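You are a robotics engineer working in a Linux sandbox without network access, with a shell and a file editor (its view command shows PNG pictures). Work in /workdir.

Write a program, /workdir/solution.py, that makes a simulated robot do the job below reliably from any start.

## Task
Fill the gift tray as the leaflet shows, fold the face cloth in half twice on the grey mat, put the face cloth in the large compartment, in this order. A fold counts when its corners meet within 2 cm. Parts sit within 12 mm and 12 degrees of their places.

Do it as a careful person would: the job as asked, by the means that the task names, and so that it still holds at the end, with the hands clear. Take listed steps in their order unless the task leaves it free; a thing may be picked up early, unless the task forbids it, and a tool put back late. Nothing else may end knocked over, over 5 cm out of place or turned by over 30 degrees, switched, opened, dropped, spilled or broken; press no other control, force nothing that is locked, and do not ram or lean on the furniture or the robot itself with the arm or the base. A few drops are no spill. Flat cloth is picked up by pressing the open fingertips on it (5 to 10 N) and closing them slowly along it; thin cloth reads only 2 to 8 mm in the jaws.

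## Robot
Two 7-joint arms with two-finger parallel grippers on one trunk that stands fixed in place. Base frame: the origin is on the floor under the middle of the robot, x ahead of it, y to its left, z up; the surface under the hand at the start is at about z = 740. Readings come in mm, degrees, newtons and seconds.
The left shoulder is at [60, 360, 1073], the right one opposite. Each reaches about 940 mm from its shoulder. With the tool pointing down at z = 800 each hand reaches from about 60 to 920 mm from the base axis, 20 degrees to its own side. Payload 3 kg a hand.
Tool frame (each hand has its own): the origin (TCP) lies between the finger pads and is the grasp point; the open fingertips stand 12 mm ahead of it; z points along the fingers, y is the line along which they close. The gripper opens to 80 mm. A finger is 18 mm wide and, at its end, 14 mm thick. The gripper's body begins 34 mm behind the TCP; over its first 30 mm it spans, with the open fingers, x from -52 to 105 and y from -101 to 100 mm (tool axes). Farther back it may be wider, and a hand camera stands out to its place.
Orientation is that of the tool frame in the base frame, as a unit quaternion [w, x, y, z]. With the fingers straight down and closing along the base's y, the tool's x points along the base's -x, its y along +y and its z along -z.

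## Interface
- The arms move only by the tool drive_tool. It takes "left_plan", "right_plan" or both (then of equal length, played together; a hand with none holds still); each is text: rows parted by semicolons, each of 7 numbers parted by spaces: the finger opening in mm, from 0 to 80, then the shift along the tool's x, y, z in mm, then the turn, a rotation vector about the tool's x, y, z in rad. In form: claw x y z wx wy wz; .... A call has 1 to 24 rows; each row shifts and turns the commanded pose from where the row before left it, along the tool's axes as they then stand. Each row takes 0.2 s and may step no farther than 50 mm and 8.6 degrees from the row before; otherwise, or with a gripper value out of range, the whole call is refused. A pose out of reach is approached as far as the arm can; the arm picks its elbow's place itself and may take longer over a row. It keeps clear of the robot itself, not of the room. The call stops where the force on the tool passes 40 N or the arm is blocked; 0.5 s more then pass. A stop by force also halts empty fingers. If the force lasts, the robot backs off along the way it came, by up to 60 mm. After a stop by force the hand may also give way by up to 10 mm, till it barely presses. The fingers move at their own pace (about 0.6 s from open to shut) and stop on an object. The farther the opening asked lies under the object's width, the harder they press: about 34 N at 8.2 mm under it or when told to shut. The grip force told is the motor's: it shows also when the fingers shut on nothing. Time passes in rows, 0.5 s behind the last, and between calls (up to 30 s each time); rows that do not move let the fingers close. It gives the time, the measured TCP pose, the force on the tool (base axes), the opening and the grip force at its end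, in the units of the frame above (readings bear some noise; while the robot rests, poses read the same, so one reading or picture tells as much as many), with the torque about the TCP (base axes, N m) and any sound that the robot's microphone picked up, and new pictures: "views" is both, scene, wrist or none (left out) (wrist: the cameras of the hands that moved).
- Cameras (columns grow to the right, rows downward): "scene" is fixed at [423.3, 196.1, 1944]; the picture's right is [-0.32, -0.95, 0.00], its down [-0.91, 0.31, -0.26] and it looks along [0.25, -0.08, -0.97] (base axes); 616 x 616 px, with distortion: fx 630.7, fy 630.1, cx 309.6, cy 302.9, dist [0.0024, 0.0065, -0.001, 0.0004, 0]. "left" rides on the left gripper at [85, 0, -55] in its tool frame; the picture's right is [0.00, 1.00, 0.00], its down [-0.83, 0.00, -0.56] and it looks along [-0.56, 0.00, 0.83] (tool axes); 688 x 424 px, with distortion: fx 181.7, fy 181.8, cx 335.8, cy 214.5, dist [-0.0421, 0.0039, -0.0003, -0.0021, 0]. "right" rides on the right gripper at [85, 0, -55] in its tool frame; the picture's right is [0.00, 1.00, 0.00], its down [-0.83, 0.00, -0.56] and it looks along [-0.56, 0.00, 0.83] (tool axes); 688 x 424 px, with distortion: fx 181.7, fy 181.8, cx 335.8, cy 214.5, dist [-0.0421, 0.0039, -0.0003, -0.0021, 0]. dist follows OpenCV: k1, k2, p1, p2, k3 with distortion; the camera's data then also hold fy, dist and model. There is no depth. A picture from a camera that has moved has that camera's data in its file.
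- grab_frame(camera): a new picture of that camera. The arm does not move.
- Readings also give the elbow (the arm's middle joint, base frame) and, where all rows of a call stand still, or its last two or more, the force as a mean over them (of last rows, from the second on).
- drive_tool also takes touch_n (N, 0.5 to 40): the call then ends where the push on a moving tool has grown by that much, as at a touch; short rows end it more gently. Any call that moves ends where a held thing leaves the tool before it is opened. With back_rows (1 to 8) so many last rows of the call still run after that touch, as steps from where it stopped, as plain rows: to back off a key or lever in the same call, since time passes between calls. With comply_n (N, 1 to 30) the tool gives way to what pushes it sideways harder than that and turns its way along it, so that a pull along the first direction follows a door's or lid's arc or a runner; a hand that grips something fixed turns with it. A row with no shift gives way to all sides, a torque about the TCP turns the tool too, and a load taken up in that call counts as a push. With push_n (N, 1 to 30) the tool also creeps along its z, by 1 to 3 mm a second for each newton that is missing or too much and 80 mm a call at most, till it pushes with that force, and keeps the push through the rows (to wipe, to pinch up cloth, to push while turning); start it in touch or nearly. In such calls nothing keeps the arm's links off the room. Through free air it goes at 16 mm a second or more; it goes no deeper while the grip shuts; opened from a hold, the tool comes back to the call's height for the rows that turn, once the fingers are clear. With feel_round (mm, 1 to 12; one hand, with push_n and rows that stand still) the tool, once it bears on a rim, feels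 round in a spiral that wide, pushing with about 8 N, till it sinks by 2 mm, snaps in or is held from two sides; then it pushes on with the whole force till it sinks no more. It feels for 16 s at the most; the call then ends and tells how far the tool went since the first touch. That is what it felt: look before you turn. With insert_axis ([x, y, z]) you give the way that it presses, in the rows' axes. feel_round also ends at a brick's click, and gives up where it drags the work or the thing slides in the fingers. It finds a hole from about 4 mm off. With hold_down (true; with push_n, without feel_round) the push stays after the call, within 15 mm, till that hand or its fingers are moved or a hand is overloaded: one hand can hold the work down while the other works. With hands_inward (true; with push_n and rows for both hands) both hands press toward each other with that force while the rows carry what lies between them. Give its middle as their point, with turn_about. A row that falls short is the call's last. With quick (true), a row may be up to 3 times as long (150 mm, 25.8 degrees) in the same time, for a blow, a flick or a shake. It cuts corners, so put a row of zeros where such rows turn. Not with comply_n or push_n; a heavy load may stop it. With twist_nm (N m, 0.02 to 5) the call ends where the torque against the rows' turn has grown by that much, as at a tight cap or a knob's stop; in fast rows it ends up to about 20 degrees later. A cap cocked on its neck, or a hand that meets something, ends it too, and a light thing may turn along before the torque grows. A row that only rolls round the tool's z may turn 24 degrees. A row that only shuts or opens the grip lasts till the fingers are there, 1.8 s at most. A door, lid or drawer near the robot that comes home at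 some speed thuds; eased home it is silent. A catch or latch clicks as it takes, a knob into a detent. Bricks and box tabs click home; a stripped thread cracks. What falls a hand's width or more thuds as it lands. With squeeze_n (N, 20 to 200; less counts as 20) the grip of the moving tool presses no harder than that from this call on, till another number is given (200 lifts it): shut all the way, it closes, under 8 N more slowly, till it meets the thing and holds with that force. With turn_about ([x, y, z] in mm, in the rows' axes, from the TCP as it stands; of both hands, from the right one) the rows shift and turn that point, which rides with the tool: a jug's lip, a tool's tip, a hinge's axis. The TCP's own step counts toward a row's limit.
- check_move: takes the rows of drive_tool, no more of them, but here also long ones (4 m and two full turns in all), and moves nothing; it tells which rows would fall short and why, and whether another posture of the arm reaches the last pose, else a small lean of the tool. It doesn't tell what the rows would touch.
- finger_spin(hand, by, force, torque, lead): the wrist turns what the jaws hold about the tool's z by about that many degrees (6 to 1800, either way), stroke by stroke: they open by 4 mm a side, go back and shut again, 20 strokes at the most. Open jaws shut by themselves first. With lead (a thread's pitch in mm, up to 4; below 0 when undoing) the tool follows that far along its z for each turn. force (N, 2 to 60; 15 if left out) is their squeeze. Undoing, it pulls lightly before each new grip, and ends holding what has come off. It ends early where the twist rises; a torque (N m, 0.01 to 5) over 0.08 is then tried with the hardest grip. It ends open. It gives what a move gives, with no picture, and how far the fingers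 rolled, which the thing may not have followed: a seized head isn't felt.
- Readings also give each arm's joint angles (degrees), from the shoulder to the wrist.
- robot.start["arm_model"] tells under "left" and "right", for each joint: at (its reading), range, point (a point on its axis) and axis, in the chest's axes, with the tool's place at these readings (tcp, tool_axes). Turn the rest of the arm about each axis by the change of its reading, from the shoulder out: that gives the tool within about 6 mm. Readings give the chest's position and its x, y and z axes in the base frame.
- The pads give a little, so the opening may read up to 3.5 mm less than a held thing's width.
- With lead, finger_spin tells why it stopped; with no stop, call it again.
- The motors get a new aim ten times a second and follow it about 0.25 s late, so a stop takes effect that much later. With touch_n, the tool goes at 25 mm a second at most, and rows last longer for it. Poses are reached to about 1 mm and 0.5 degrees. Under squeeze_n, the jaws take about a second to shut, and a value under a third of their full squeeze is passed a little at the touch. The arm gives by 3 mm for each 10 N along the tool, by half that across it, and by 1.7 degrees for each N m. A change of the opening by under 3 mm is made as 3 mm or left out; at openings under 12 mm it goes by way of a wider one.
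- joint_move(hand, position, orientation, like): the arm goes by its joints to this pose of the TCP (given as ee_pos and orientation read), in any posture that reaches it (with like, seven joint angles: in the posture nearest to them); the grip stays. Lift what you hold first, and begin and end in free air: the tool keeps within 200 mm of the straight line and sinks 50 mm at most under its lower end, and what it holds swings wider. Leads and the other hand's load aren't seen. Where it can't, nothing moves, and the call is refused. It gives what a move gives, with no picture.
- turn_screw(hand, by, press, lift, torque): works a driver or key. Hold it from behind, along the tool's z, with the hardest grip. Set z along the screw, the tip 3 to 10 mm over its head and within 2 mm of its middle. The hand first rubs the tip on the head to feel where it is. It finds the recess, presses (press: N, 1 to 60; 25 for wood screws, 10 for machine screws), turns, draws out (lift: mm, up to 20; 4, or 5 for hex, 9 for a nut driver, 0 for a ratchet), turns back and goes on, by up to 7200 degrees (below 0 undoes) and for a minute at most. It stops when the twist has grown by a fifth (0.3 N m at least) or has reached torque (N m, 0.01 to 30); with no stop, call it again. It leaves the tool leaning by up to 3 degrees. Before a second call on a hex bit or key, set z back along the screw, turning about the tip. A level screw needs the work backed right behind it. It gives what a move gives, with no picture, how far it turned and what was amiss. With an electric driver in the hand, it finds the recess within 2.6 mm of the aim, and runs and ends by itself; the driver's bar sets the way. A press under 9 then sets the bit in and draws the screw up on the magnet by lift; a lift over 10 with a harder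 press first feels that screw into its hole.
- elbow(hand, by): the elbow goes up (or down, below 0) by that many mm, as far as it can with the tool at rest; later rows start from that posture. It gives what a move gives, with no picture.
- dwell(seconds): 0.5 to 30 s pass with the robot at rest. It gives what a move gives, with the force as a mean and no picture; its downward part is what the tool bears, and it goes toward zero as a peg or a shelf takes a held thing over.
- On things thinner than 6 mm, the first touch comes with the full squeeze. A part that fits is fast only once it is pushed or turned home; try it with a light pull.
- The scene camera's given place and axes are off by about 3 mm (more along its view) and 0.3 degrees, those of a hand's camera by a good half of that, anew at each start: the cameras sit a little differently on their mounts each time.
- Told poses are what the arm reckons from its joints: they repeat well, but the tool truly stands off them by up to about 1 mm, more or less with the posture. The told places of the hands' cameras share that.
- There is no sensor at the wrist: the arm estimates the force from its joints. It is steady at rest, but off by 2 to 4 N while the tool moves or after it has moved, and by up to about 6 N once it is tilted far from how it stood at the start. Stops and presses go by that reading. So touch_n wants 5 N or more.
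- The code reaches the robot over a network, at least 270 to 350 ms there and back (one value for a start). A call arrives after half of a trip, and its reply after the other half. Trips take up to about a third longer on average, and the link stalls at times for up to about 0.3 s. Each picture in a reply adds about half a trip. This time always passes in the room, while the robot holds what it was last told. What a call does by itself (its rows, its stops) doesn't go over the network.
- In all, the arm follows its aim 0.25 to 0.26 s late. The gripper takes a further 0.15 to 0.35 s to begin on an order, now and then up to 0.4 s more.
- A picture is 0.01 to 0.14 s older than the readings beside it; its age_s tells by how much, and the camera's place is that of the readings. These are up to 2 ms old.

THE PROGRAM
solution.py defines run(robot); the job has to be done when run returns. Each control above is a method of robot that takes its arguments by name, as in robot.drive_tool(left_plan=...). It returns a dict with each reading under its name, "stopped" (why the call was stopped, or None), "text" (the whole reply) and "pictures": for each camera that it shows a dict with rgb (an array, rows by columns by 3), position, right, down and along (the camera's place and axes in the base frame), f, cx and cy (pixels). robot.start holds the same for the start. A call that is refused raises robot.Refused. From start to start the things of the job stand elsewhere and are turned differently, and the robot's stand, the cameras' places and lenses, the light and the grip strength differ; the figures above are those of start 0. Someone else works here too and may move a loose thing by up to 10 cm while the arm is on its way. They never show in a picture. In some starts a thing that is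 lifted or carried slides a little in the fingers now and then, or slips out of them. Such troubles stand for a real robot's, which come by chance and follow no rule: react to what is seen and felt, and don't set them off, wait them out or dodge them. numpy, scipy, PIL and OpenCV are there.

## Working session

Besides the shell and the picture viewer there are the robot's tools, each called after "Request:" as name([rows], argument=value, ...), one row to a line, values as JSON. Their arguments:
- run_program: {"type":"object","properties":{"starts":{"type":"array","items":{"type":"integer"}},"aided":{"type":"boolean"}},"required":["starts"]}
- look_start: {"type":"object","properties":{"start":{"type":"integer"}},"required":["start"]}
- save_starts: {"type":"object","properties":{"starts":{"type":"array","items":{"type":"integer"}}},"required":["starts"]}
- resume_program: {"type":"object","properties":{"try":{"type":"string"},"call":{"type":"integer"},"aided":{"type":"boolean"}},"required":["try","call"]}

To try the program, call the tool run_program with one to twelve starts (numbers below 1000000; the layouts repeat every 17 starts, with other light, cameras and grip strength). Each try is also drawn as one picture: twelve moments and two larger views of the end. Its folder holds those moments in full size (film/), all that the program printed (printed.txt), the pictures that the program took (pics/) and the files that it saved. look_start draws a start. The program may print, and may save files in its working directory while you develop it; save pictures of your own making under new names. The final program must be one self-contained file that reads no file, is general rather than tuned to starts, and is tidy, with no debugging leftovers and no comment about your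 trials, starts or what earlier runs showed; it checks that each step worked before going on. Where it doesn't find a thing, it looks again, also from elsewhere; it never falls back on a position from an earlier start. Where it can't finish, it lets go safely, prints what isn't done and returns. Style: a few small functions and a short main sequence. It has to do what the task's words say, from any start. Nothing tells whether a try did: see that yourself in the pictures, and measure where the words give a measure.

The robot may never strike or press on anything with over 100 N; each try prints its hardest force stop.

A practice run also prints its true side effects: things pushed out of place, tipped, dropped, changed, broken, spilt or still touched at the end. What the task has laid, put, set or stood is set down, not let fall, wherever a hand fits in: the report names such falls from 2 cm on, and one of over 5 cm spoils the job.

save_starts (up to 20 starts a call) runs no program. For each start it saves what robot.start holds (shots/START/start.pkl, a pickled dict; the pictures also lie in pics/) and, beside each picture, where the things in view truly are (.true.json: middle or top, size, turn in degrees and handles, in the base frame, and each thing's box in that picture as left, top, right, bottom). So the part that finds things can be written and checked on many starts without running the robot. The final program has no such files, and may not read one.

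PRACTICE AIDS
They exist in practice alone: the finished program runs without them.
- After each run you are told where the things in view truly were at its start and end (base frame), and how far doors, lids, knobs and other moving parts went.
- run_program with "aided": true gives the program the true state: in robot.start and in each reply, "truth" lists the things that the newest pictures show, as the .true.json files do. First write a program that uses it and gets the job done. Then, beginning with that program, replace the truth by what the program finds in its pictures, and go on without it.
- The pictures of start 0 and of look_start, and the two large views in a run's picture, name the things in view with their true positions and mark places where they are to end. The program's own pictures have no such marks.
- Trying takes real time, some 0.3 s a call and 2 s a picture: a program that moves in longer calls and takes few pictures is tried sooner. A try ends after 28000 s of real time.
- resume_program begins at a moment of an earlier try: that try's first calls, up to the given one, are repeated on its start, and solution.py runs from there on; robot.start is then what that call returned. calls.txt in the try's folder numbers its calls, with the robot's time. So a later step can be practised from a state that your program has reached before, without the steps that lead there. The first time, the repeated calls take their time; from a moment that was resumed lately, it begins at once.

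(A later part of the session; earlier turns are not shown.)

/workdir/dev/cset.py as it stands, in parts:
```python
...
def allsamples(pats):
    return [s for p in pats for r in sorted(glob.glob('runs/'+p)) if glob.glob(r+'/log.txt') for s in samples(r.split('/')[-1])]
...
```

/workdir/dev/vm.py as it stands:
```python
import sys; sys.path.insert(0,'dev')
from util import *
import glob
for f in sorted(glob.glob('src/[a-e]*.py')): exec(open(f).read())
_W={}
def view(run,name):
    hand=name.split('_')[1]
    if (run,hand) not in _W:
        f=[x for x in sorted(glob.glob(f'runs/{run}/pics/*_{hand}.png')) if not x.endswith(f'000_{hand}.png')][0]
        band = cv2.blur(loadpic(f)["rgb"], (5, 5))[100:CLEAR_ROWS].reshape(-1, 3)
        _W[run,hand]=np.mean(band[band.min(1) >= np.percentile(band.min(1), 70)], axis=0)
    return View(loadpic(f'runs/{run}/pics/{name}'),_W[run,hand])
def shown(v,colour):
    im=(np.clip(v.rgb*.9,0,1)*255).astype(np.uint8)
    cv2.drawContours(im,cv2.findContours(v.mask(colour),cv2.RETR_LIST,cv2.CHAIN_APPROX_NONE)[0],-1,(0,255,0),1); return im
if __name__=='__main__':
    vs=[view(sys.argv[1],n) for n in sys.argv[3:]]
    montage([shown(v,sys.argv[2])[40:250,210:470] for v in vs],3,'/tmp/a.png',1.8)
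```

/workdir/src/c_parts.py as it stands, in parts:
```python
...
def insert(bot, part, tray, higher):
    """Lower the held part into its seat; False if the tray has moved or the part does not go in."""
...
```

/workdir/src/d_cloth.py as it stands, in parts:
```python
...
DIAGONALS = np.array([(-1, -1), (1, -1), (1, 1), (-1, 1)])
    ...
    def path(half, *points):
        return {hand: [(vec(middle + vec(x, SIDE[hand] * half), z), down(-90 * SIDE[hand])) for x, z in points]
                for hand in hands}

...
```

Request:
run_program(starts=[300,306,311,209,204,205,208,117,115,207], aided=true)

```text
start 300: the program ran to its end; ended at 490 s after 215 calls; force stops 0; side effects: none; picture: runs/043_start300/film.png
truly, at the start (base frame, mm): soap dish middle [849.0, 265.0, 752.0], turned 28.0 degrees; gift soap middle [501.0, 356.0, 752.0], turned -27.0 degrees; lip balm stick middle [601.0, 242.0, 770.0], turned 153.0 degrees; face cloth middle [642.0, -7.0, 764.0], its own corners [[631.0, 67.0, 748.0], [588.0, -22.0, 745.0], [681.0, -135.0, 745.0], [700.0, 70.0, 747.0]], 32% lying open; grey mat top [655.0, -10.0, 742.0], turned -90.0 degrees; large compartment top [578.0, -325.0, 746.0], turned -90.0 degrees; gift tray middle [625.0, -325.0, 754.0], turned -90.0 degrees; side wall middle [577.0, 432.0, 768.0], turned -90.0 degrees; side wall middle [622.0, 432.0, 768.0], turned -90.0 degrees; long divider middle [667.0, 432.0, 768.0], turned -90.0 degrees; brown mailer left inner wall middle [580.0, -554.0, 741.0], turned to -0.0 degrees (shut 90.0, open 0.0); board holder middle [645.0, 432.0, 749.0], turned -90.0 degrees; long divider middle [712.0, 432.0, 768.0], turned -90.0 degrees; brown mailer left wall top middle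 [580.0, -585.0, 741.0], turned to -0.0 degrees (shut 90.0, open 0.0); brown mailer left outer wall middle [580.0, -617.0, 741.0], turned to -0.0 degrees (shut 90.0, open 0.0); gift tray leaflet middle [949.0, -85.0, 873.0], turned -90.0 degrees
truly, at the end (base frame, mm): soap dish middle [849.0, 265.0, 752.0], turned 28.0 degrees; gift soap middle [501.0, 356.0, 752.0], turned -27.0 degrees; lip balm stick middle [601.0, 242.0, 770.0], turned 153.0 degrees; face cloth middle [580.0, -334.0, 759.0], its own corners [[520.0, -273.0, 749.0], [520.0, -274.0, 773.0], [518.0, -263.0, 764.0], [520.0, -267.0, 754.0]], 25% lying open; grey mat top [655.0, -10.0, 742.0], turned -90.0 degrees; large compartment top [578.0, -325.0, 746.0], turned -90.0 degrees; gift tray middle [625.0, -325.0, 754.0], turned -90.0 degrees; brown mailer left inner wall middle [580.0, -554.0, 741.0], turned to -0.0 degrees (shut 90.0, open 0.0); side wall middle [622.0, 432.0, 768.0], turned -90.0 degrees; side wall middle [577.0, 432.0, 768.0], turned -90.0 degrees; long divider middle [667.0, 432.0, 768.0], turned -90.0 degrees; brown mailer left wall top middle [580.0, -585.0, 741.0], turned to -0.0 degrees (shut 90.0, open 0.0); long divider middle [712.0, 432.0, 768.0], turned -90.0 degrees; board holder middle [645.0, 432.0, 749.0], turned -90.0 degrees; brown mailer left outer wall middle [580.0, -617.0, 741.0], turned to -0.0 degrees (shut 90.0, open 0.0); brown mailer left front ear middle [500.0, -628.0, 741.0], turned to -0.0 degrees (shut 90.0, open 0.0)
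truly, parts that move: brown mailer left inner wall turns from 90 (shut) to 0 (open) degrees: -0 at the start, -0 to -0 on the way, -0 at the end; brown mailer left wall top turns from 90 (shut) to 0 (open) degrees: -0 at the start, -0 to -0 on the way, -0 at the end; brown mailer left outer wall turns from 90 (shut) to 0 (open) degrees: -0 at the start, -0 to -0 on the way, -0 at the end; brown mailer left back ear turns from 90 (shut) to 0 (open) degrees: 0 at the start, 0 to 0 on the way, 0 at the end; brown mailer left lid wing turns from 90 (shut) to 0 (open) degrees: 0 at the start, 0 to 0 on the way, 0 at the end; brown mailer back wall turns from 90 (shut) to 0 (open) degrees: -0 at the start, -0 to -0 on the way, -0 at the end; brown mailer front wall turns from 90 (shut) to 0 (open) degrees: 0 at the start, 0 to 0 on the way, 0 at the end; brown mailer lid turns from 90 (shut) to 0 (open) degrees: -0 at the start, -0 to -0 on the way, -0 at the end
G slide 268 [[5,-268],[-4,-256]] by [[-10, -1], [8, 7]] (0.0s)
G slide 268 [[1,-268],[-1,-260]] by [[-10, -7], [-8, -3]] (0.0s)
G slide 268 [[-1,-268],[-3,-258]] by [[-9, -2], [-8, 1]] (0.0s)
G fold 12 [[-1,5],[-4,12]] (0.1s)
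G fold 11 [[-1,7],[-3,11],[0,3]] (0.1s)
G short10 11 [[-1,7],[-3,11],[0,3]] (0.0s)
G short11 11 [[0,6],[-2,10],[0,-1]] (0.0s)
REAL 882

start 306: the program ran to its end; ended at 370 s after 167 calls; force stops 0; side effects: none; picture: runs/043_start306/film.png
truly, at the start (base frame, mm): soap dish middle [870.0, 426.0, 752.0], turned -58.0 degrees; gift soap middle [736.0, 364.0, 752.0], turned -3.0 degrees; lip balm stick middle [582.0, 407.0, 770.0], turned -60.0 degrees; face cloth middle [677.0, 124.0, 764.0], its own corners [[686.0, 186.0, 746.0], [627.0, 113.0, 745.0], [721.0, -12.0, 745.0], [746.0, 189.0, 745.0]], 32% lying open; grey mat top [705.0, 90.0, 742.0], turned -90.0 degrees; large compartment top [628.0, -225.0, 746.0], turned -90.0 degrees; gift tray middle [675.0, -225.0, 754.0], turned -90.0 degrees; brown mailer left inner wall middle [630.0, -454.0, 741.0], turned to -0.0 degrees (shut 90.0, open 0.0); thumb nut middle [545.0, 695.0, 748.0], turned -90.0 degrees; brown mailer left wall top middle [630.0, -485.0, 741.0], turned to -0.0 degrees (shut 90.0, open 0.0); brown mailer left outer wall middle [630.0, -517.0, 741.0], turned to -0.0 degrees (shut 90.0, open 0.0); brown mailer left back ear middle [709.0, -528.0, 741.0], turned to 0.0 degrees (shut 90.0, open 0.0); brown mailer left front ear middle [550.0, -528.0, 741.0], turned to -0.0 degrees (shut 90.0, open 0.0)
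truly, at the end (base frame, mm): soap dish middle [870.0, 426.0, 752.0], turned -58.0 degrees; gift soap middle [736.0, 364.0, 752.0], turned -3.0 degrees; lip balm stick middle [582.0, 407.0, 770.0], turned -60.0 degrees; face cloth middle [634.0, -233.0, 759.0], its own corners [[574.0, -167.0, 755.0], [574.0, -163.0, 763.0], [566.0, -181.0, 775.0], [572.0, -168.0, 749.0]], 26% lying open; grey mat top [705.0, 90.0, 742.0], turned -90.0 degrees; large compartment top [628.0, -225.0, 746.0], turned -90.0 degrees; gift tray middle [675.0, -225.0, 754.0], turned -90.0 degrees; brown mailer left inner wall middle [630.0, -454.0, 741.0], turned to -0.0 degrees (shut 90.0, open 0.0); side wall middle [627.0, 532.0, 768.0], turned -90.0 degrees; brown mailer left wall top middle [630.0, -485.0, 741.0], turned to -0.0 degrees (shut 90.0, open 0.0); side wall middle [672.0, 532.0, 768.0], turned -90.0 degrees; long divider middle [717.0, 532.0, 768.0], turned -90.0 degrees; board holder middle [695.0, 532.0, 749.0], turned -90.0 degrees; brown mailer left outer wall middle [630.0, -517.0, 741.0], turned to -0.0 degrees (shut 90.0, open 0.0); long divider middle [762.0, 532.0, 768.0], turned -90.0 degrees; brown mailer left front ear middle [550.0, -528.0, 741.0], turned to -0.0 degrees (shut 90.0, open 0.0)
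truly, parts that move: brown mailer left inner wall turns from 90 (shut) to 0 (open) degrees: -0 at the start, -0 to -0 on the way, -0 at the end; brown mailer left wall top turns from 90 (shut) to 0 (open) degrees: -0 at the start, -0 to -0 on the way, -0 at the end; brown mailer left outer wall turns from 90 (shut) to 0 (open) degrees: -0 at the start, -0 to -0 on the way, -0 at the end; brown mailer left back ear turns from 90 (shut) to 0 (open) degrees: 0 at the start, 0 to 0 on the way, 0 at the end; brown mailer left front ear turns from 90 (shut) to 0 (open) degrees: -0 at the start, -0 to -0 on the way, -0 at the end; brown mailer left lid wing turns from 90 (shut) to 0 (open) degrees: 0 at the start, 0 to 0 on the way, 0 at the end; brown mailer front wall turns from 90 (shut) to 0 (open) degrees: 0 at the start, 0 to 0 on the way, 0 at the end; brown mailer back wall turns from 90 (shut) to 0 (open) degrees: -0 at the start, -0 to -0 on the way, -0 at the end
G fold 11 [[0,6],[-1,11]] (0.1s)
G fold 17 [[2,10],[2,11],[-2,-6]] (0.0s)
G short16 17 [[2,10],[2,11],[-2,-6]] (0.0s)
G short16 19 [[2,1],[2,5],[-6,-13]] (0.0s)
REAL 704

start 311: the program ran to its end; ended at 384 s after 168 calls; force stops 0; side effects: none; picture: runs/043_start311/film.png
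truly, at the start (base frame, mm): soap dish middle [756.0, 278.0, 752.0], turned -27.0 degrees; gift soap middle [552.0, 339.0, 752.0], turned -72.0 degrees; lip balm stick middle [653.0, 291.0, 770.0], turned 4.0 degrees; face cloth middle [719.0, 53.0, 763.0], its own corners [[731.0, 113.0, 749.0], [664.0, 43.0, 745.0], [739.0, -88.0, 745.0], [775.0, 110.0, 745.0]], 32% lying open; grey mat top [705.0, 40.0, 742.0], turned -90.0 degrees; large compartment top [628.0, -275.0, 746.0], turned -90.0 degrees; gift tray middle [675.0, -275.0, 754.0], turned -90.0 degrees; side wall middle [627.0, 482.0, 768.0], turned -90.0 degrees; side wall middle [672.0, 482.0, 768.0], turned -90.0 degrees; long divider middle [717.0, 482.0, 768.0], turned -90.0 degrees; board holder middle [695.0, 482.0, 749.0], turned -90.0 degrees; long divider middle [762.0, 482.0, 768.0], turned -90.0 degrees; brown mailer left inner wall middle [630.0, -504.0, 741.0], turned to -0.0 degrees (shut 90.0, open 0.0)
truly, at the end (base frame, mm): soap dish middle [756.0, 278.0, 752.0], turned -27.0 degrees; gift soap middle [552.0, 339.0, 752.0], turned -72.0 degrees; lip balm stick middle [653.0, 291.0, 770.0], turned 4.0 degrees; face cloth middle [631.0, -281.0, 759.0], its own corners [[565.0, -220.0, 749.0], [571.0, -216.0, 754.0], [569.0, -213.0, 759.0], [565.0, -225.0, 772.0]], 26% lying open; grey mat top [705.0, 40.0, 742.0], turned -90.0 degrees; large compartment top [628.0, -275.0, 746.0], turned -90.0 degrees; gift tray middle [675.0, -275.0, 754.0], turned -90.0 degrees; brown mailer left inner wall middle [630.0, -504.0, 741.0], turned to -0.0 degrees (shut 90.0, open 0.0); side wall middle [627.0, 482.0, 768.0], turned -90.0 degrees; side wall middle [672.0, 482.0, 768.0], turned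 -90.0 degrees; brown mailer left wall top middle [630.0, -535.0, 741.0], turned to -0.0 degrees (shut 90.0, open 0.0); long divider middle [717.0, 482.0, 768.0], turned -90.0 degrees; board holder middle [695.0, 482.0, 749.0], turned -90.0 degrees; long divider middle [762.0, 482.0, 768.0], turned -90.0 degrees; brown mailer left outer wall middle [630.0, -567.0, 741.0], turned to -0.0 degrees (shut 90.0, open 0.0); brown mailer left front ear middle [550.0, -578.0, 741.0], turned to -0.0 degrees (shut 90.0, open 0.0)
truly, parts that move: brown mailer left inner wall turns from 90 (shut) to 0 (open) degrees: -0 at the start, -0 to -0 on the way, -0 at the end; brown mailer left wall top turns from 90 (shut) to 0 (open) degrees: -0 at the start, -0 to -0 on the way, -0 at the end; brown mailer left outer wall turns from 90 (shut) to 0 (open) degrees: -0 at the start, -0 to -0 on the way, -0 at the end; brown mailer left back ear turns from 90 (shut) to 0 (open) degrees: 0 at the start, 0 to 0 on the way, 0 at the end; brown mailer left lid wing turns from 90 (shut) to 0 (open) degrees: 0 at the start, 0 to 0 on the way, 0 at the end; brown mailer left front ear turns from 90 (shut) to 0 (open) degrees: -0 at the start, -0 to -0 on the way, -0 at the end; brown mailer front wall turns from 90 (shut) to 0 (open) degrees: 0 at the start, 0 to 0 on the way, 0 at the end; brown mailer back wall turns from 90 (shut) to 0 (open) degrees: -0 at the start, -0 to -0 on the way, -0 at the end
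G fold 10 [[4,5],[4,10]] (0.1s)
G fold 12 [[6,4],[2,5],[-2,-5]] (0.0s)
G short10 12 [[6,4],[2,5],[-2,-5]] (0.0s)
G short12 12 [[6,4],[4,7],[0,-5]] (0.0s)
REAL 721

start 209: the program ran to its end; ended at 414 s after 178 calls; force stops 0; side effects: none; picture: runs/043_start209/film.png
truly, at the start (base frame, mm): soap dish middle [756.0, 278.0, 752.0], turned -27.0 degrees; gift soap middle [552.0, 339.0, 752.0], turned -72.0 degrees; lip balm stick middle [653.0, 291.0, 770.0], turned 4.0 degrees; face cloth middle [719.0, 53.0, 763.0], its own corners [[731.0, 113.0, 749.0], [664.0, 43.0, 745.0], [739.0, -88.0, 745.0], [775.0, 110.0, 745.0]], 32% lying open; grey mat top [705.0, 40.0, 742.0], turned -90.0 degrees; large compartment top [628.0, -275.0, 746.0], turned -90.0 degrees; gift tray middle [675.0, -275.0, 754.0], turned -90.0 degrees; side wall middle [627.0, 482.0, 768.0], turned -90.0 degrees; side wall middle [672.0, 482.0, 768.0], turned -90.0 degrees; long divider middle [717.0, 482.0, 768.0], turned -90.0 degrees; board holder middle [695.0, 482.0, 749.0], turned -90.0 degrees; long divider middle [762.0, 482.0, 768.0], turned -90.0 degrees; brown mailer left inner wall middle [630.0, -504.0, 741.0], turned to -0.0 degrees (shut 90.0, open 0.0); gift tray leaflet middle [999.0, -35.0, 873.0], turned -90.0 degrees
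truly, at the end (base frame, mm): soap dish middle [756.0, 278.0, 752.0], turned -27.0 degrees; gift soap middle [552.0, 339.0, 752.0], turned -72.0 degrees; lip balm stick middle [653.0, 291.0, 770.0], turned 4.0 degrees; face cloth middle [629.0, -281.0, 759.0], its own corners [[559.0, -225.0, 749.0], [564.0, -221.0, 754.0], [562.0, -216.0, 759.0], [558.0, -233.0, 772.0]], 26% lying open; grey mat top [705.0, 40.0, 742.0], turned -90.0 degrees; large compartment top [628.0, -275.0, 746.0], turned -90.0 degrees; gift tray middle [675.0, -275.0, 754.0], turned -90.0 degrees; brown mailer left inner wall middle [630.0, -504.0, 741.0], turned to -0.0 degrees (shut 90.0, open 0.0); side wall middle [627.0, 482.0, 768.0], turned -90.0 degrees; side wall middle [672.0, 482.0, 768.0], turned -90.0 degrees; brown mailer left wall top middle [630.0, -535.0, 741.0], turned to -0.0 degrees (shut 90.0, open 0.0); long divider middle [717.0, 482.0, 768.0], turned -90.0 degrees; board holder middle [695.0, 482.0, 749.0], turned -90.0 degrees; brown mailer left outer wall middle [630.0, -567.0, 741.0], turned to -0.0 degrees (shut 90.0, open 0.0); long divider middle [762.0, 482.0, 768.0], turned -90.0 degrees; brown mailer left front ear middle [550.0, -578.0, 741.0], turned to -0.0 degrees (shut 90.0, open 0.0)
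truly, parts that move: brown mailer left inner wall turns from 90 (shut) to 0 (open) degrees: -0 at the start, -0 to -0 on the way, -0 at the end; brown mailer left wall top turns from 90 (shut) to 0 (open) degrees: -0 at the start, -0 to -0 on the way, -0 at the end; brown mailer left outer wall turns from 90 (shut) to 0 (open) degrees: -0 at the start, -0 to -0 on the way, -0 at the end; brown mailer left front ear turns from 90 (shut) to 0 (open) degrees: -0 at the start, -0 to -0 on the way, -0 at the end; brown mailer left back ear turns from 90 (shut) to 0 (open) degrees: 0 at the start, 0 to 0 on the way, 0 at the end; brown mailer left lid wing turns from 90 (shut) to 0 (open) degrees: 0 at the start, 0 to 0 on the way, 0 at the end; brown mailer lid turns from 90 (shut) to 0 (open) degrees: -0 at the start, -0 to -0 on the way, -0 at the end; brown mailer tuck flap turns from 90 (shut) to 0 (open) degrees: -0 at the start, -0 to -0 on the way, -0 at the end
G slide 266 [[266,-2],[263,0]] by [[-29, 4], [-8, 10]] (0.1s)
G fold 12 [[4,5],[1,12]] (0.1s)
G fold 17 [[4,5],[3,11],[-4,-5]] (0.1s)
G short15 17 [[4,5],[3,11],[-4,-5]] (0.0s)
G short16 17 [[5,4],[3,9],[-1,-8]] (0.0s)
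REAL 793

start 204: the program ran to its end; ended at 388 s after 168 calls; force stops 0; side effects: none; picture: runs/043_start204/film.png
truly, at the start (base frame, mm): soap dish middle [870.0, 426.0, 752.0], turned -58.0 degrees; gift soap middle [736.0, 364.0, 752.0], turned -3.0 degrees; lip balm stick middle [582.0, 407.0, 770.0], turned -60.0 degrees; face cloth middle [677.0, 124.0, 764.0], its own corners [[686.0, 186.0, 746.0], [627.0, 113.0, 745.0], [721.0, -12.0, 745.0], [746.0, 189.0, 745.0]], 32% lying open; grey mat top [705.0, 90.0, 742.0], turned -90.0 degrees; large compartment top [628.0, -225.0, 746.0], turned -90.0 degrees; thumb nut middle [545.0, 695.0, 748.0], turned -90.0 degrees; gift tray middle [675.0, -225.0, 754.0], turned -90.0 degrees; side wall middle [627.0, 532.0, 768.0], turned -90.0 degrees; brown mailer left inner wall middle [630.0, -454.0, 741.0], turned to -0.0 degrees (shut 90.0, open 0.0)
truly, at the end (base frame, mm): soap dish middle [870.0, 426.0, 752.0], turned -58.0 degrees; gift soap middle [736.0, 364.0, 752.0], turned -3.0 degrees; lip balm stick middle [582.0, 407.0, 770.0], turned -60.0 degrees; face cloth middle [633.0, -232.0, 760.0], its own corners [[566.0, -175.0, 749.0], [572.0, -169.0, 753.0], [570.0, -163.0, 758.0], [570.0, -172.0, 773.0]], 25% lying open; grey mat top [705.0, 90.0, 742.0], turned -90.0 degrees; large compartment top [628.0, -225.0, 746.0], turned -90.0 degrees; gift tray middle [675.0, -225.0, 754.0], turned -90.0 degrees; brown mailer left inner wall middle [630.0, -454.0, 741.0], turned to -0.0 degrees (shut 90.0, open 0.0); side wall middle [627.0, 532.0, 768.0], turned -90.0 degrees; side wall middle [672.0, 532.0, 768.0], turned -90.0 degrees; brown mailer left wall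 top middle [630.0, -485.0, 741.0], turned to -0.0 degrees (shut 90.0, open 0.0); long divider middle [717.0, 532.0, 768.0], turned -90.0 degrees; board holder middle [695.0, 532.0, 749.0], turned -90.0 degrees; brown mailer left outer wall middle [630.0, -517.0, 741.0], turned to -0.0 degrees (shut 90.0, open 0.0); long divider middle [762.0, 532.0, 768.0], turned -90.0 degrees; brown mailer left front ear middle [550.0, -528.0, 741.0], turned to -0.0 degrees (shut 90.0, open 0.0)
truly, parts that move: brown mailer left inner wall turns from 90 (shut) to 0 (open) degrees: -0 at the start, -0 to -0 on the way, -0 at the end; brown mailer left wall top turns from 90 (shut) to 0 (open) degrees: -0 at the start, -0 to -0 on the way, -0 at the end; brown mailer left front ear turns from 90 (shut) to 0 (open) degrees: -0 at the start, -0 to -0 on the way, -0 at the end; brown mailer left back ear turns from 90 (shut) to 0 (open) degrees: 0 at the start, 0 to 0 on the way, 0 at the end; brown mailer left lid wing turns from 90 (shut) to 0 (open) degrees: 0 at the start, 0 to 0 on the way, 0 at the end; brown mailer left outer wall turns from 90 (shut) to 0 (open) degrees: -0 at the start, -0 to -0 on the way, -0 at the end; brown mailer right front ear turns from 90 (shut) to 0 (open) degrees: -0 at the start, -0 to -0 on the way, -0 at the end; brown mailer right outer wall turns from 90 (shut) to 0 (open) degrees: -0 at the start, -0 to -0 on the way, -0 at the end
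G fold 12 [[2,5],[1,12]] (0.1s)
G fold 13 [[4,6],[1,13],[0,4]] (0.1s)
G short10 13 [[4,6],[1,13],[0,4]] (0.0s)
G short10 12 [[6,6],[4,12],[4,3]] (0.0s)
REAL 722

start 205: the program ran to its end; ended at 450 s after 195 calls; force stops 0; side effects: none; picture: runs/043_start205/film.png
truly, at the start (base frame, mm): soap dish middle [617.0, 251.0, 752.0], turned 155.0 degrees; gift soap middle [502.0, 270.0, 752.0], turned 153.0 degrees; lip balm stick middle [773.0, 238.0, 770.0], turned -96.0 degrees; face cloth middle [685.0, -49.0, 763.0], its own corners [[700.0, 23.0, 748.0], [628.0, -42.0, 745.0], [690.0, -184.0, 745.0], [762.0, 5.0, 745.0]], 32% lying open; grey mat top [655.0, -10.0, 742.0], turned -90.0 degrees; large compartment top [578.0, -325.0, 746.0], turned -90.0 degrees; gift tray middle [625.0, -325.0, 754.0], turned -90.0 degrees; side wall middle [622.0, 432.0, 768.0], turned -90.0 degrees; side wall middle [577.0, 432.0, 768.0], turned -90.0 degrees; long divider middle [667.0, 432.0, 768.0], turned -90.0 degrees; long divider middle [712.0, 432.0, 768.0], turned -90.0 degrees; board holder middle [645.0, 432.0, 749.0], turned -90.0 degrees; gift tray leaflet middle [940.0, -109.0, 873.0], turned -93.0 degrees; brown mailer left inner wall middle [580.0, -554.0, 741.0], turned to -0.0 degrees (shut 90.0, open 0.0); brown mailer left wall top middle [580.0, -585.0, 741.0], turned to -0.0 degrees (shut 90.0, open 0.0); brown mailer left outer wall middle [580.0, -617.0, 741.0], turned to -0.0 degrees (shut 90.0, open 0.0)
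truly, at the end (base frame, mm): soap dish middle [617.0, 251.0, 752.0], turned 155.0 degrees; gift soap middle [502.0, 270.0, 752.0], turned 153.0 degrees; lip balm stick middle [773.0, 238.0, 770.0], turned -96.0 degrees; face cloth middle [581.0, -334.0, 759.0], its own corners [[514.0, -276.0, 749.0], [517.0, -272.0, 755.0], [516.0, -268.0, 761.0], [514.0, -280.0, 773.0]], 26% lying open; grey mat top [655.0, -10.0, 742.0], turned -90.0 degrees; large compartment top [578.0, -325.0, 746.0], turned -90.0 degrees; gift tray middle [625.0, -325.0, 754.0], turned -90.0 degrees; brown mailer left inner wall middle [580.0, -554.0, 741.0], turned to -0.0 degrees (shut 90.0, open 0.0); side wall middle [622.0, 432.0, 768.0], turned -90.0 degrees; side wall middle [577.0, 432.0, 768.0], turned -90.0 degrees; long divider middle [667.0, 432.0, 768.0], turned -90.0 degrees; brown mailer left wall top middle [580.0, -585.0, 741.0], turned to -0.0 degrees (shut 90.0, open 0.0); long divider middle [712.0, 432.0, 768.0], turned -90.0 degrees; board holder middle [645.0, 432.0, 749.0], turned -90.0 degrees; brown mailer left outer wall middle [580.0, -617.0, 741.0], turned to -0.0 degrees (shut 90.0, open 0.0); brown mailer left front ear middle [500.0, -628.0, 741.0], turned to -0.0 degrees (shut 90.0, open 0.0)
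truly, parts that move: brown mailer left inner wall turns from 90 (shut) to 0 (open) degrees: -0 at the start, -0 to -0 on the way, -0 at the end; brown mailer left wall top turns from 90 (shut) to 0 (open) degrees: -0 at the start, -0 to -0 on the way, -0 at the end; brown mailer left outer wall turns from 90 (shut) to 0 (open) degrees: -0 at the start, -0 to -0 on the way, -0 at the end; brown mailer left back ear turns from 90 (shut) to 0 (open) degrees: 0 at the start, 0 to 0 on the way, 0 at the end; brown mailer left lid wing turns from 90 (shut) to 0 (open) degrees: 0 at the start, 0 to 0 on the way, 0 at the end; brown mailer lid turns from 90 (shut) to 0 (open) degrees: -0 at the start, -0 to -0 on the way, -0 at the end; brown mailer tuck flap turns from 90 (shut) to 0 (open) degrees: -0 at the start, -0 to -0 on the way, -0 at the end; brown mailer left front ear turns from 90 (shut) to 0 (open) degrees: -0 at the start, -0 to -0 on the way, -0 at the end
G slide 264 [[264,-6],[258,-8]] by [[-51, 18], [-1, 30]] (0.1s)
G fold 16 [[0,4],[-4,16]] (0.1s)
G fold 10 [[1,8],[0,9],[-2,-1]] (0.1s)
G short10 10 [[1,8],[0,9],[-2,-1]] (0.0s)
G short12 12 [[3,4],[2,8],[0,-4]] (0.0s)
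REAL 906

start 208: the program ran to its end; ended at 411 s after 180 calls; force stops 0; side effects: none; picture: runs/043_start208/film.png
truly, at the start (base frame, mm): soap dish middle [788.0, 217.0, 752.0], turned -8.0 degrees; gift soap middle [633.0, 234.0, 752.0], turned 96.0 degrees; lip balm stick middle [593.0, 310.0, 770.0], turned 96.0 degrees; face cloth middle [763.0, 12.0, 763.0], its own corners [[795.0, 73.0, 748.0], [708.0, 30.0, 745.0], [721.0, -113.0, 745.0], [853.0, 44.0, 747.0]], 32% lying open; grey mat top [705.0, -10.0, 742.0], turned -90.0 degrees; large compartment top [628.0, -325.0, 746.0], turned -90.0 degrees; side wall middle [627.0, 432.0, 768.0], turned -90.0 degrees; gift tray middle [675.0, -325.0, 754.0], turned -90.0 degrees; side wall middle [672.0, 432.0, 768.0], turned -90.0 degrees; long divider middle [717.0, 432.0, 768.0], turned -90.0 degrees; board holder middle [695.0, 432.0, 749.0], turned -90.0 degrees; long divider middle [762.0, 432.0, 768.0], turned -90.0 degrees
truly, at the end (base frame, mm): soap dish middle [788.0, 217.0, 752.0], turned -8.0 degrees; gift soap middle [633.0, 234.0, 752.0], turned 96.0 degrees; lip balm stick middle [593.0, 310.0, 770.0], turned 96.0 degrees; face cloth middle [634.0, -332.0, 759.0], its own corners [[571.0, -272.0, 749.0], [577.0, -263.0, 753.0], [573.0, -260.0, 758.0], [574.0, -271.0, 773.0]], 27% lying open; grey mat top [705.0, -10.0, 742.0], turned -90.0 degrees; large compartment top [628.0, -325.0, 746.0], turned -90.0 degrees; gift tray middle [675.0, -325.0, 754.0], turned -90.0 degrees; brown mailer left inner wall middle [630.0, -554.0, 741.0], turned to -0.0 degrees (shut 90.0, open 0.0); side wall middle [627.0, 432.0, 768.0], turned -90.0 degrees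; side wall middle [672.0, 432.0, 768.0], turned -90.0 degrees; brown mailer left wall top middle [630.0, -585.0, 741.0], turned to -0.0 degrees (shut 90.0, open 0.0); long divider middle [717.0, 432.0, 768.0], turned -90.0 degrees; board holder middle [695.0, 432.0, 749.0], turned -90.0 degrees; brown mailer left outer wall middle [630.0, -617.0, 741.0], turned to -0.0 degrees (shut 90.0, open 0.0); long divider middle [762.0, 432.0, 768.0], turned -90.0 degrees; brown mailer left front ear middle [550.0, -628.0, 741.0], turned to -0.0 degrees (shut 90.0, open 0.0)
truly, parts that move: brown mailer left inner wall turns from 90 (shut) to 0 (open) degrees: -0 at the start, -0 to -0 on the way, -0 at the end; brown mailer left wall top turns from 90 (shut) to 0 (open) degrees: -0 at the start, -0 to -0 on the way, -0 at the end; brown mailer left back ear turns from 90 (shut) to 0 (open) degrees: 0 at the start, 0 to 0 on the way, 0 at the end; brown mailer left lid wing turns from 90 (shut) to 0 (open) degrees: 0 at the start, 0 to 0 on the way, 0 at the end; brown mailer left outer wall turns from 90 (shut) to 0 (open) degrees: -0 at the start, -0 to -0 on the way, -0 at the end; brown mailer left front ear turns from 90 (shut) to 0 (open) degrees: -0 at the start, -0 to -0 on the way, -0 at the end; brown mailer back wall turns from 90 (shut) to 0 (open) degrees: -0 at the start, -0 to -0 on the way, -0 at the end; brown mailer lid turns from 90 (shut) to 0 (open) degrees: -0 at the start, -0 to -0 on the way, -0 at the end
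G slide 264 [[264,-9],[263,-6]] by [[-17, 10], [-5, 13]] (0.1s)
G fold 12 [[2,7],[-4,12]] (0.1s)
G fold 10 [[3,10],[-2,9],[-1,0]] (0.1s)
G short10 10 [[3,10],[-2,9],[-1,0]] (0.0s)
G short10 12 [[6,9],[2,12],[3,1]] (0.0s)
REAL 794

start 117: the program ran to its end; ended at 399 s after 180 calls; force stops 0; side effects: none; picture: runs/043_start117/film.png
truly, at the start (base frame, mm): soap dish middle [679.0, 305.0, 752.0], turned -142.0 degrees; gift soap middle [551.0, 291.0, 752.0], turned -106.0 degrees; lip balm stick middle [935.0, 211.0, 770.0], turned 36.0 degrees; face cloth middle [687.0, 95.0, 764.0], its own corners [[714.0, 154.0, 746.0], [633.0, 110.0, 745.0], [655.0, -39.0, 745.0], [758.0, 121.0, 745.0]], 31% lying open; grey mat top [655.0, 40.0, 742.0], turned -90.0 degrees; large compartment top [578.0, -275.0, 746.0], turned -90.0 degrees; gift tray middle [625.0, -275.0, 754.0], turned -90.0 degrees; side wall middle [577.0, 482.0, 768.0], turned -90.0 degrees; side wall middle [622.0, 482.0, 768.0], turned -90.0 degrees; long divider middle [667.0, 482.0, 768.0], turned -90.0 degrees; board holder middle [645.0, 482.0, 749.0], turned -90.0 degrees; long divider middle [712.0, 482.0, 768.0], turned -90.0 degrees; brown mailer left inner wall middle [580.0, -504.0, 741.0], turned to -0.0 degrees (shut 90.0, open 0.0); brown mailer left wall top middle [580.0, -535.0, 741.0], turned to -0.0 degrees (shut 90.0, open 0.0)
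truly, at the end (base frame, mm): soap dish middle [679.0, 305.0, 752.0], turned -142.0 degrees; gift soap middle [551.0, 291.0, 752.0], turned -106.0 degrees; lip balm stick middle [935.0, 211.0, 770.0], turned 36.0 degrees; face cloth middle [578.0, -281.0, 759.0], its own corners [[516.0, -216.0, 754.0], [508.0, -217.0, 761.0], [507.0, -231.0, 773.0], [515.0, -224.0, 749.0]], 27% lying open; grey mat top [655.0, 40.0, 742.0], turned -90.0 degrees; large compartment top [578.0, -275.0, 746.0], turned -90.0 degrees; gift tray middle [625.0, -275.0, 754.0], turned -90.0 degrees; brown mailer left inner wall middle [580.0, -504.0, 741.0], turned to -0.0 degrees (shut 90.0, open 0.0); side wall middle [622.0, 482.0, 768.0], turned -90.0 degrees; side wall middle [577.0, 482.0, 768.0], turned -90.0 degrees; long divider middle [667.0, 482.0, 768.0], turned -90.0 degrees; brown mailer left wall top middle [580.0, -535.0, 741.0], turned to -0.0 degrees (shut 90.0, open 0.0); long divider middle [712.0, 482.0, 768.0], turned -90.0 degrees; board holder middle [645.0, 482.0, 749.0], turned -90.0 degrees; brown mailer left outer wall middle [580.0, -567.0, 741.0], turned to -0.0 degrees (shut 90.0, open 0.0); brown mailer left front ear middle [500.0, -578.0, 741.0], turned to -0.0 degrees (shut 90.0, open 0.0)
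truly, parts that move: brown mailer left inner wall turns from 90 (shut) to 0 (open) degrees: -0 at the start, -0 to -0 on the way, -0 at the end; brown mailer left wall top turns from 90 (shut) to 0 (open) degrees: -0 at the start, -0 to -0 on the way, -0 at the end; brown mailer left outer wall turns from 90 (shut) to 0 (open) degrees: -0 at the start, -0 to -0 on the way, -0 at the end; brown mailer left back ear turns from 90 (shut) to 0 (open) degrees: 0 at the start, 0 to 0 on the way, 0 at the end; brown mailer left lid wing turns from 90 (shut) to 0 (open) degrees: 0 at the start, 0 to 0 on the way, 0 at the end; brown mailer left front ear turns from 90 (shut) to 0 (open) degrees: -0 at the start, -0 to -0 on the way, -0 at the end; brown mailer lid turns from 90 (shut) to 0 (open) degrees: -0 at the start, -0 to -0 on the way, -0 at the end; brown mailer tuck flap turns from 90 (shut) to 0 (open) degrees: -0 at the start, -0 to -0 on the way, -0 at the end
G slide 268 [[2,-267],[3,-268]] by [[-19, 9], [-5, 14]] (0.1s)
G fold 13 [[2,5],[-2,13]] (0.1s)
G fold 11 [[4,11],[-2,7],[0,0]] (0.0s)
G short11 11 [[4,11],[-2,7],[0,0]] (0.0s)
G short14 17 [[1,8],[-7,7],[-8,-7]] (0.0s)
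REAL 772

start 115: the program ran to its end; ended at 456 s after 204 calls; force stops 0; side effects: none; picture: runs/043_start115/film.png
truly, at the start (base frame, mm): soap dish middle [631.0, 288.0, 752.0], turned -62.0 degrees; gift soap middle [486.0, 344.0, 752.0], turned -122.0 degrees; lip balm stick middle [753.0, 263.0, 770.0], turned -114.0 degrees; face cloth middle [648.0, 11.0, 764.0], its own corners [[644.0, 82.0, 747.0], [595.0, -4.0, 745.0], [683.0, -117.0, 745.0], [712.0, 82.0, 747.0]], 31% lying open; large compartment top [578.0, -275.0, 746.0], turned -90.0 degrees; gift tray middle [625.0, -275.0, 754.0], turned -90.0 degrees; brown mailer left inner wall middle [580.0, -504.0, 741.0], turned to -0.0 degrees (shut 90.0, open 0.0); brown mailer left wall top middle [580.0, -535.0, 741.0], turned to -0.0 degrees (shut 90.0, open 0.0); side wall middle [577.0, 482.0, 768.0], turned -90.0 degrees; brown mailer left outer wall middle [580.0, -567.0, 741.0], turned to -0.0 degrees (shut 90.0, open 0.0); side wall middle [622.0, 482.0, 768.0], turned -90.0 degrees; brown mailer left back ear middle [659.0, -578.0, 741.0], turned to 0.0 degrees (shut 90.0, open 0.0); brown mailer left front ear middle [500.0, -578.0, 741.0], turned to -0.0 degrees (shut 90.0, open 0.0); long divider middle [667.0, 482.0, 768.0], turned -90.0 degrees; board holder middle [645.0, 482.0, 749.0], turned -90.0 degrees; gift tray leaflet middle [947.0, -49.0, 873.0], turned -90.0 degrees
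truly, at the end (base frame, mm): soap dish middle [631.0, 288.0, 752.0], turned -62.0 degrees; gift soap middle [486.0, 344.0, 752.0], turned -122.0 degrees; lip balm stick middle [753.0, 263.0, 770.0], turned -114.0 degrees; face cloth middle [573.0, -275.0, 759.0], its own corners [[517.0, -221.0, 749.0], [512.0, -203.0, 754.0], [501.0, -212.0, 754.0], [506.0, -217.0, 771.0]], 26% lying open; grey mat top [655.0, 40.0, 742.0], turned -90.0 degrees; gift tray middle [625.0, -275.0, 754.0], turned -90.0 degrees; side wall middle [622.0, 482.0, 768.0], turned -90.0 degrees; side wall middle [577.0, 482.0, 768.0], turned -90.0 degrees; long divider middle [667.0, 482.0, 768.0], turned -90.0 degrees; long divider middle [712.0, 482.0, 768.0], turned -90.0 degrees; board holder middle [645.0, 482.0, 749.0], turned -90.0 degrees; thumb nut middle [495.0, 645.0, 748.0], turned -90.0 degrees; slab mould base middle [645.0, 750.0, 784.0], turned -90.0 degrees; clamp bar middle [780.0, 750.0, 746.0], turned -90.0 degrees; clamp bar middle [828.0, 750.0, 746.0], turned -90.0 degrees
truly, parts that move: brown mailer left inner wall turns from 90 (shut) to 0 (open) degrees: -0 at the start, -0 to -0 on the way, -0 at the end; brown mailer left wall top turns from 90 (shut) to 0 (open) degrees: -0 at the start, -0 to -0 on the way, -0 at the end; brown mailer left outer wall turns from 90 (shut) to 0 (open) degrees: -0 at the start, -0 to -0 on the way, -0 at the end; brown mailer left back ear turns from 90 (shut) to 0 (open) degrees: 0 at the start, 0 to 0 on the way, 0 at the end; brown mailer left front ear turns from 90 (shut) to 0 (open) degrees: -0 at the start, -0 to -0 on the way, -0 at the end; brown mailer left lid wing turns from 90 (shut) to 0 (open) degrees: 0 at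 the start, 0 to 0 on the way, 0 at the end; brown mailer back wall turns from 90 (shut) to 0 (open) degrees: -0 at the start, -0 to -0 on the way, -0 at the end; brown mailer front wall turns from 90 (shut) to 0 (open) degrees: 0 at the start, 0 to 0 on the way, 0 at the end
G slide 266 [[266,-9],[261,-1]] by [[-6, -8], [-10, -2]] (0.0s)
G fold 18 [[-10,8],[-4,18]] (0.1s)
G fold 15 [[-9,10],[-15,3],[-10,2]] (0.1s)
G short8 15 [[-9,10],[-15,3],[-10,2]] (0.0s)
G short22 22 [[-6,13],[-16,-1],[-10,-9]] (0.0s)
G slide 18 [[-5,18],[-16,9],[-11,4]] by [[-2, 15]] (0.0s)
G short16 18 [[-5,18],[-16,9],[-11,4]] (0.0s)
REAL 877

start 207: the program ran to its end; ended at 407 s after 180 calls; force stops 0; side effects: none; picture: runs/043_start207/film.png
truly, at the start (base frame, mm): soap dish middle [930.0, 214.0, 752.0], turned 33.0 degrees; gift soap middle [511.0, 251.0, 752.0], turned -73.0 degrees; lip balm stick middle [644.0, 275.0, 770.0], turned 88.0 degrees; face cloth middle [663.0, -52.0, 764.0], its own corners [[683.0, 19.0, 749.0], [615.0, -43.0, 745.0], [661.0, -184.0, 745.0], [742.0, 0.0, 749.0]], 31% lying open; grey mat top [655.0, -10.0, 742.0], turned -90.0 degrees; large compartment top [578.0, -325.0, 746.0], turned -90.0 degrees; thumb nut middle [495.0, 595.0, 748.0], turned -90.0 degrees; gift tray middle [625.0, -325.0, 754.0], turned -90.0 degrees; side wall middle [577.0, 432.0, 768.0], turned -90.0 degrees; slab mould base middle [645.0, 700.0, 784.0], turned -90.0 degrees; short divider middle [555.0, 880.0, 768.0], turned 0.0 degrees; side wall middle [622.0, 432.0, 768.0], turned -90.0 degrees; short divider middle [555.0, 920.0, 768.0], turned 0.0 degrees; brown mailer left inner wall middle [580.0, -554.0, 741.0], turned to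 -0.0 degrees (shut 90.0, open 0.0); board holder middle [645.0, 432.0, 749.0], turned -90.0 degrees; board holder middle [555.0, 940.0, 749.0], turned 0.0 degrees
truly, at the end (base frame, mm): soap dish middle [930.0, 214.0, 752.0], turned 33.0 degrees; gift soap middle [511.0, 251.0, 752.0], turned -73.0 degrees; lip balm stick middle [644.0, 275.0, 770.0], turned 88.0 degrees; face cloth middle [577.0, -332.0, 759.0], its own corners [[508.0, -274.0, 749.0], [511.0, -270.0, 754.0], [510.0, -267.0, 759.0], [507.0, -283.0, 774.0]], 26% lying open; grey mat top [655.0, -10.0, 742.0], turned -90.0 degrees; large compartment top [578.0, -325.0, 746.0], turned -90.0 degrees; gift tray middle [625.0, -325.0, 754.0], turned -90.0 degrees; brown mailer left inner wall middle [580.0, -554.0, 741.0], turned to -0.0 degrees (shut 90.0, open 0.0); side wall middle [622.0, 432.0, 768.0], turned -90.0 degrees; side wall middle [577.0, 432.0, 768.0], turned -90.0 degrees; long divider middle [667.0, 432.0, 768.0], turned -90.0 degrees; brown mailer left wall top middle [580.0, -585.0, 741.0], turned to -0.0 degrees (shut 90.0, open 0.0); long divider middle [712.0, 432.0, 768.0], turned -90.0 degrees; board holder middle [645.0, 432.0, 749.0], turned -90.0 degrees; brown mailer left outer wall middle [580.0, -617.0, 741.0], turned to -0.0 degrees (shut 90.0, open 0.0); brown mailer left front ear middle [500.0, -628.0, 741.0], turned to -0.0 degrees (shut 90.0, open 0.0)
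truly, parts that move: brown mailer left inner wall turns from 90 (shut) to 0 (open) degrees: -0 at the start, -0 to -0 on the way, -0 at the end; brown mailer left wall top turns from 90 (shut) to 0 (open) degrees: -0 at the start, -0 to -0 on the way, -0 at the end; brown mailer left back ear turns from 90 (shut) to 0 (open) degrees: 0 at the start, 0 to 0 on the way, 0 at the end; brown mailer left lid wing turns from 90 (shut) to 0 (open) degrees: 0 at the start, 0 to 0 on the way, 0 at the end; brown mailer left outer wall turns from 90 (shut) to 0 (open) degrees: -0 at the start, -0 to -0 on the way, -0 at the end; brown mailer left front ear turns from 90 (shut) to 0 (open) degrees: -0 at the start, -0 to -0 on the way, -0 at the end; brown mailer back wall turns from 90 (shut) to 0 (open) degrees: -0 at the start, -0 to -0 on the way, -0 at the end; brown mailer front wall turns from 90 (shut) to 0 (open) degrees: 0 at the start, 0 to 0 on the way, 0 at the end
G slide 264 [[264,-6],[264,-5]] by [[-22, 9], [-6, 14]] (0.0s)
G fold 12 [[3,5],[1,12]] (0.0s)
G fold 13 [[3,5],[1,4],[-2,-8]] (0.0s)
G short12 13 [[3,5],[1,4],[-2,-8]] (0.0s)
G short14 16 [[3,4],[2,7],[-1,-9]] (0.0s)
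REAL 751
```

```bash
cd /workdir && python3 dev/cset.py 23 '043*' && python3 - <<'E'
import sys; sys.path.insert(0,'dev')
from cset import *
S=allsamples(['043*'])
for st in (0,1):
  for i in range(4):
    if st==1 and i in (1,2): continue
    e=np.array([ (s['c']-(s['true'][:,:2]*DIAGONALS[i]).max(0)*DIAGONALS[i])*DIAGONALS[i] for s in S if s['stage']==st and s['index']==i]); print(st,i,e.mean(0),e.std(0),abs(e).max(0))
E
grep -A200 -B45 -m1 "> flatten" runs/043_start115/log.txt | grep -E "cloth \[\[|exact_corner|misfit|notch" | sed -E 's/^( #[0-9]+).*(cloth \[\[.*)/\1 \2/'
```

```text
0 0 [1.9 0.2] [1.4 1. ] [4.  2.4]
0 1 [1.5 0.7] [0.9 0.8] [2.6 1.6]
0 2 [2.  1.9] [1.3 0.9] [3.6 4.1]
0 3 [1.  0.5] [1.3 0.7] [3.5 1.7]
1 0 [0.5 0.3] [1.2 1. ] [2.1 2.7]
1 3 [0.5 1.4] [0.6 0.9] [1.4 2.9]
  > misfit 12.0 (0.0s)
 #74 cloth [[484,160,745],[748,149,748],[744,-111,747],[483,-110,745]] 0.97 752.0
  > misfit 9.7 (0.0s)
  > exact_corner 0 [ 480.8 -110.1] (0.1s)
  > exact_corner 1 [ 744.9 -112.6] (0.1s)
  > exact_corner 2 [748.2 151.4] (0.1s)
  > exact_corner 3 [480.5 159.9] (0.1s)
 #110 cloth [[488,160,745],[717,150,756],[713,-109,746],[482,-109,745]] 0.92 764.0
 #111 cloth [[488,160,745],[509,167,761],[509,-93,755],[483,-109,745]] 0.47 776.0
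 #112 cloth [[487,160,745],[477,168,751],[478,-91,764],[482,-109,745]] 0.49 764.0
  > misfit 7.0 (0.0s)
  > exact_corner 3 [476.1 170.3] (0.1s)
  > exact_corner 2 [608.9 162.1] (0.1s)
  > exact_corner 0 [ 477.4 -108.9] (0.1s)
  > exact_corner 1 [ 607.9 -104.7] (0.1s)
 #146 cloth [[487,160,745],[478,167,752],[482,-60,781],[498,-93,745]] 0.47 781.0
 #147 cloth [[487,160,745],[478,168,752],[478,149,784],[489,110,768]] 0.26 797.0
 #148 cloth [[487,160,745],[478,170,752],[472,163,751],[477,162,769]] 0.27 781.0
  > misfit 7.4 (0.0s)
  > exact_corner 3 [470.8 171.1] (0.1s)
  > notch 8.8 (0.0s)
  > exact_corner 0 [477.5  31. ] (0.1s)
  > exact_corner 1 [610.3  31.8] (0.1s)
 #181 cloth [[487,160,745],[478,171,752],[471,162,751],[475,155,769]] 0.24 789.0
 #182 cloth [[487,157,745],[478,168,752],[470,158,751],[475,150,769]] 0.23 801.0
 #183 cloth [[517,-223,749],[511,-210,758],[501,-224,755],[507,-232,773]] 0.23 809.0
  > misfit 7.4 (0.0s)
  > exact_corner 3 [ 499.4 -209.8] (0.1s)
 #196 cloth [[517,-223,748],[511,-210,757],[500,-224,755],[507,-231,765]] 0.27 790.0
 #198 cloth [[517,-222,747],[511,-203,749],[500,-212,755],[508,-218,762]] 0.26 783.0
 #199 cloth [[517,-221,749],[512,-203,754],[501,-212,754],[506,-217,771]] 0.26 784.0
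  > exact_corner 3 [ 499.6 -202.8] (0.1s)
  > notch 10.8 (0.0s)
```

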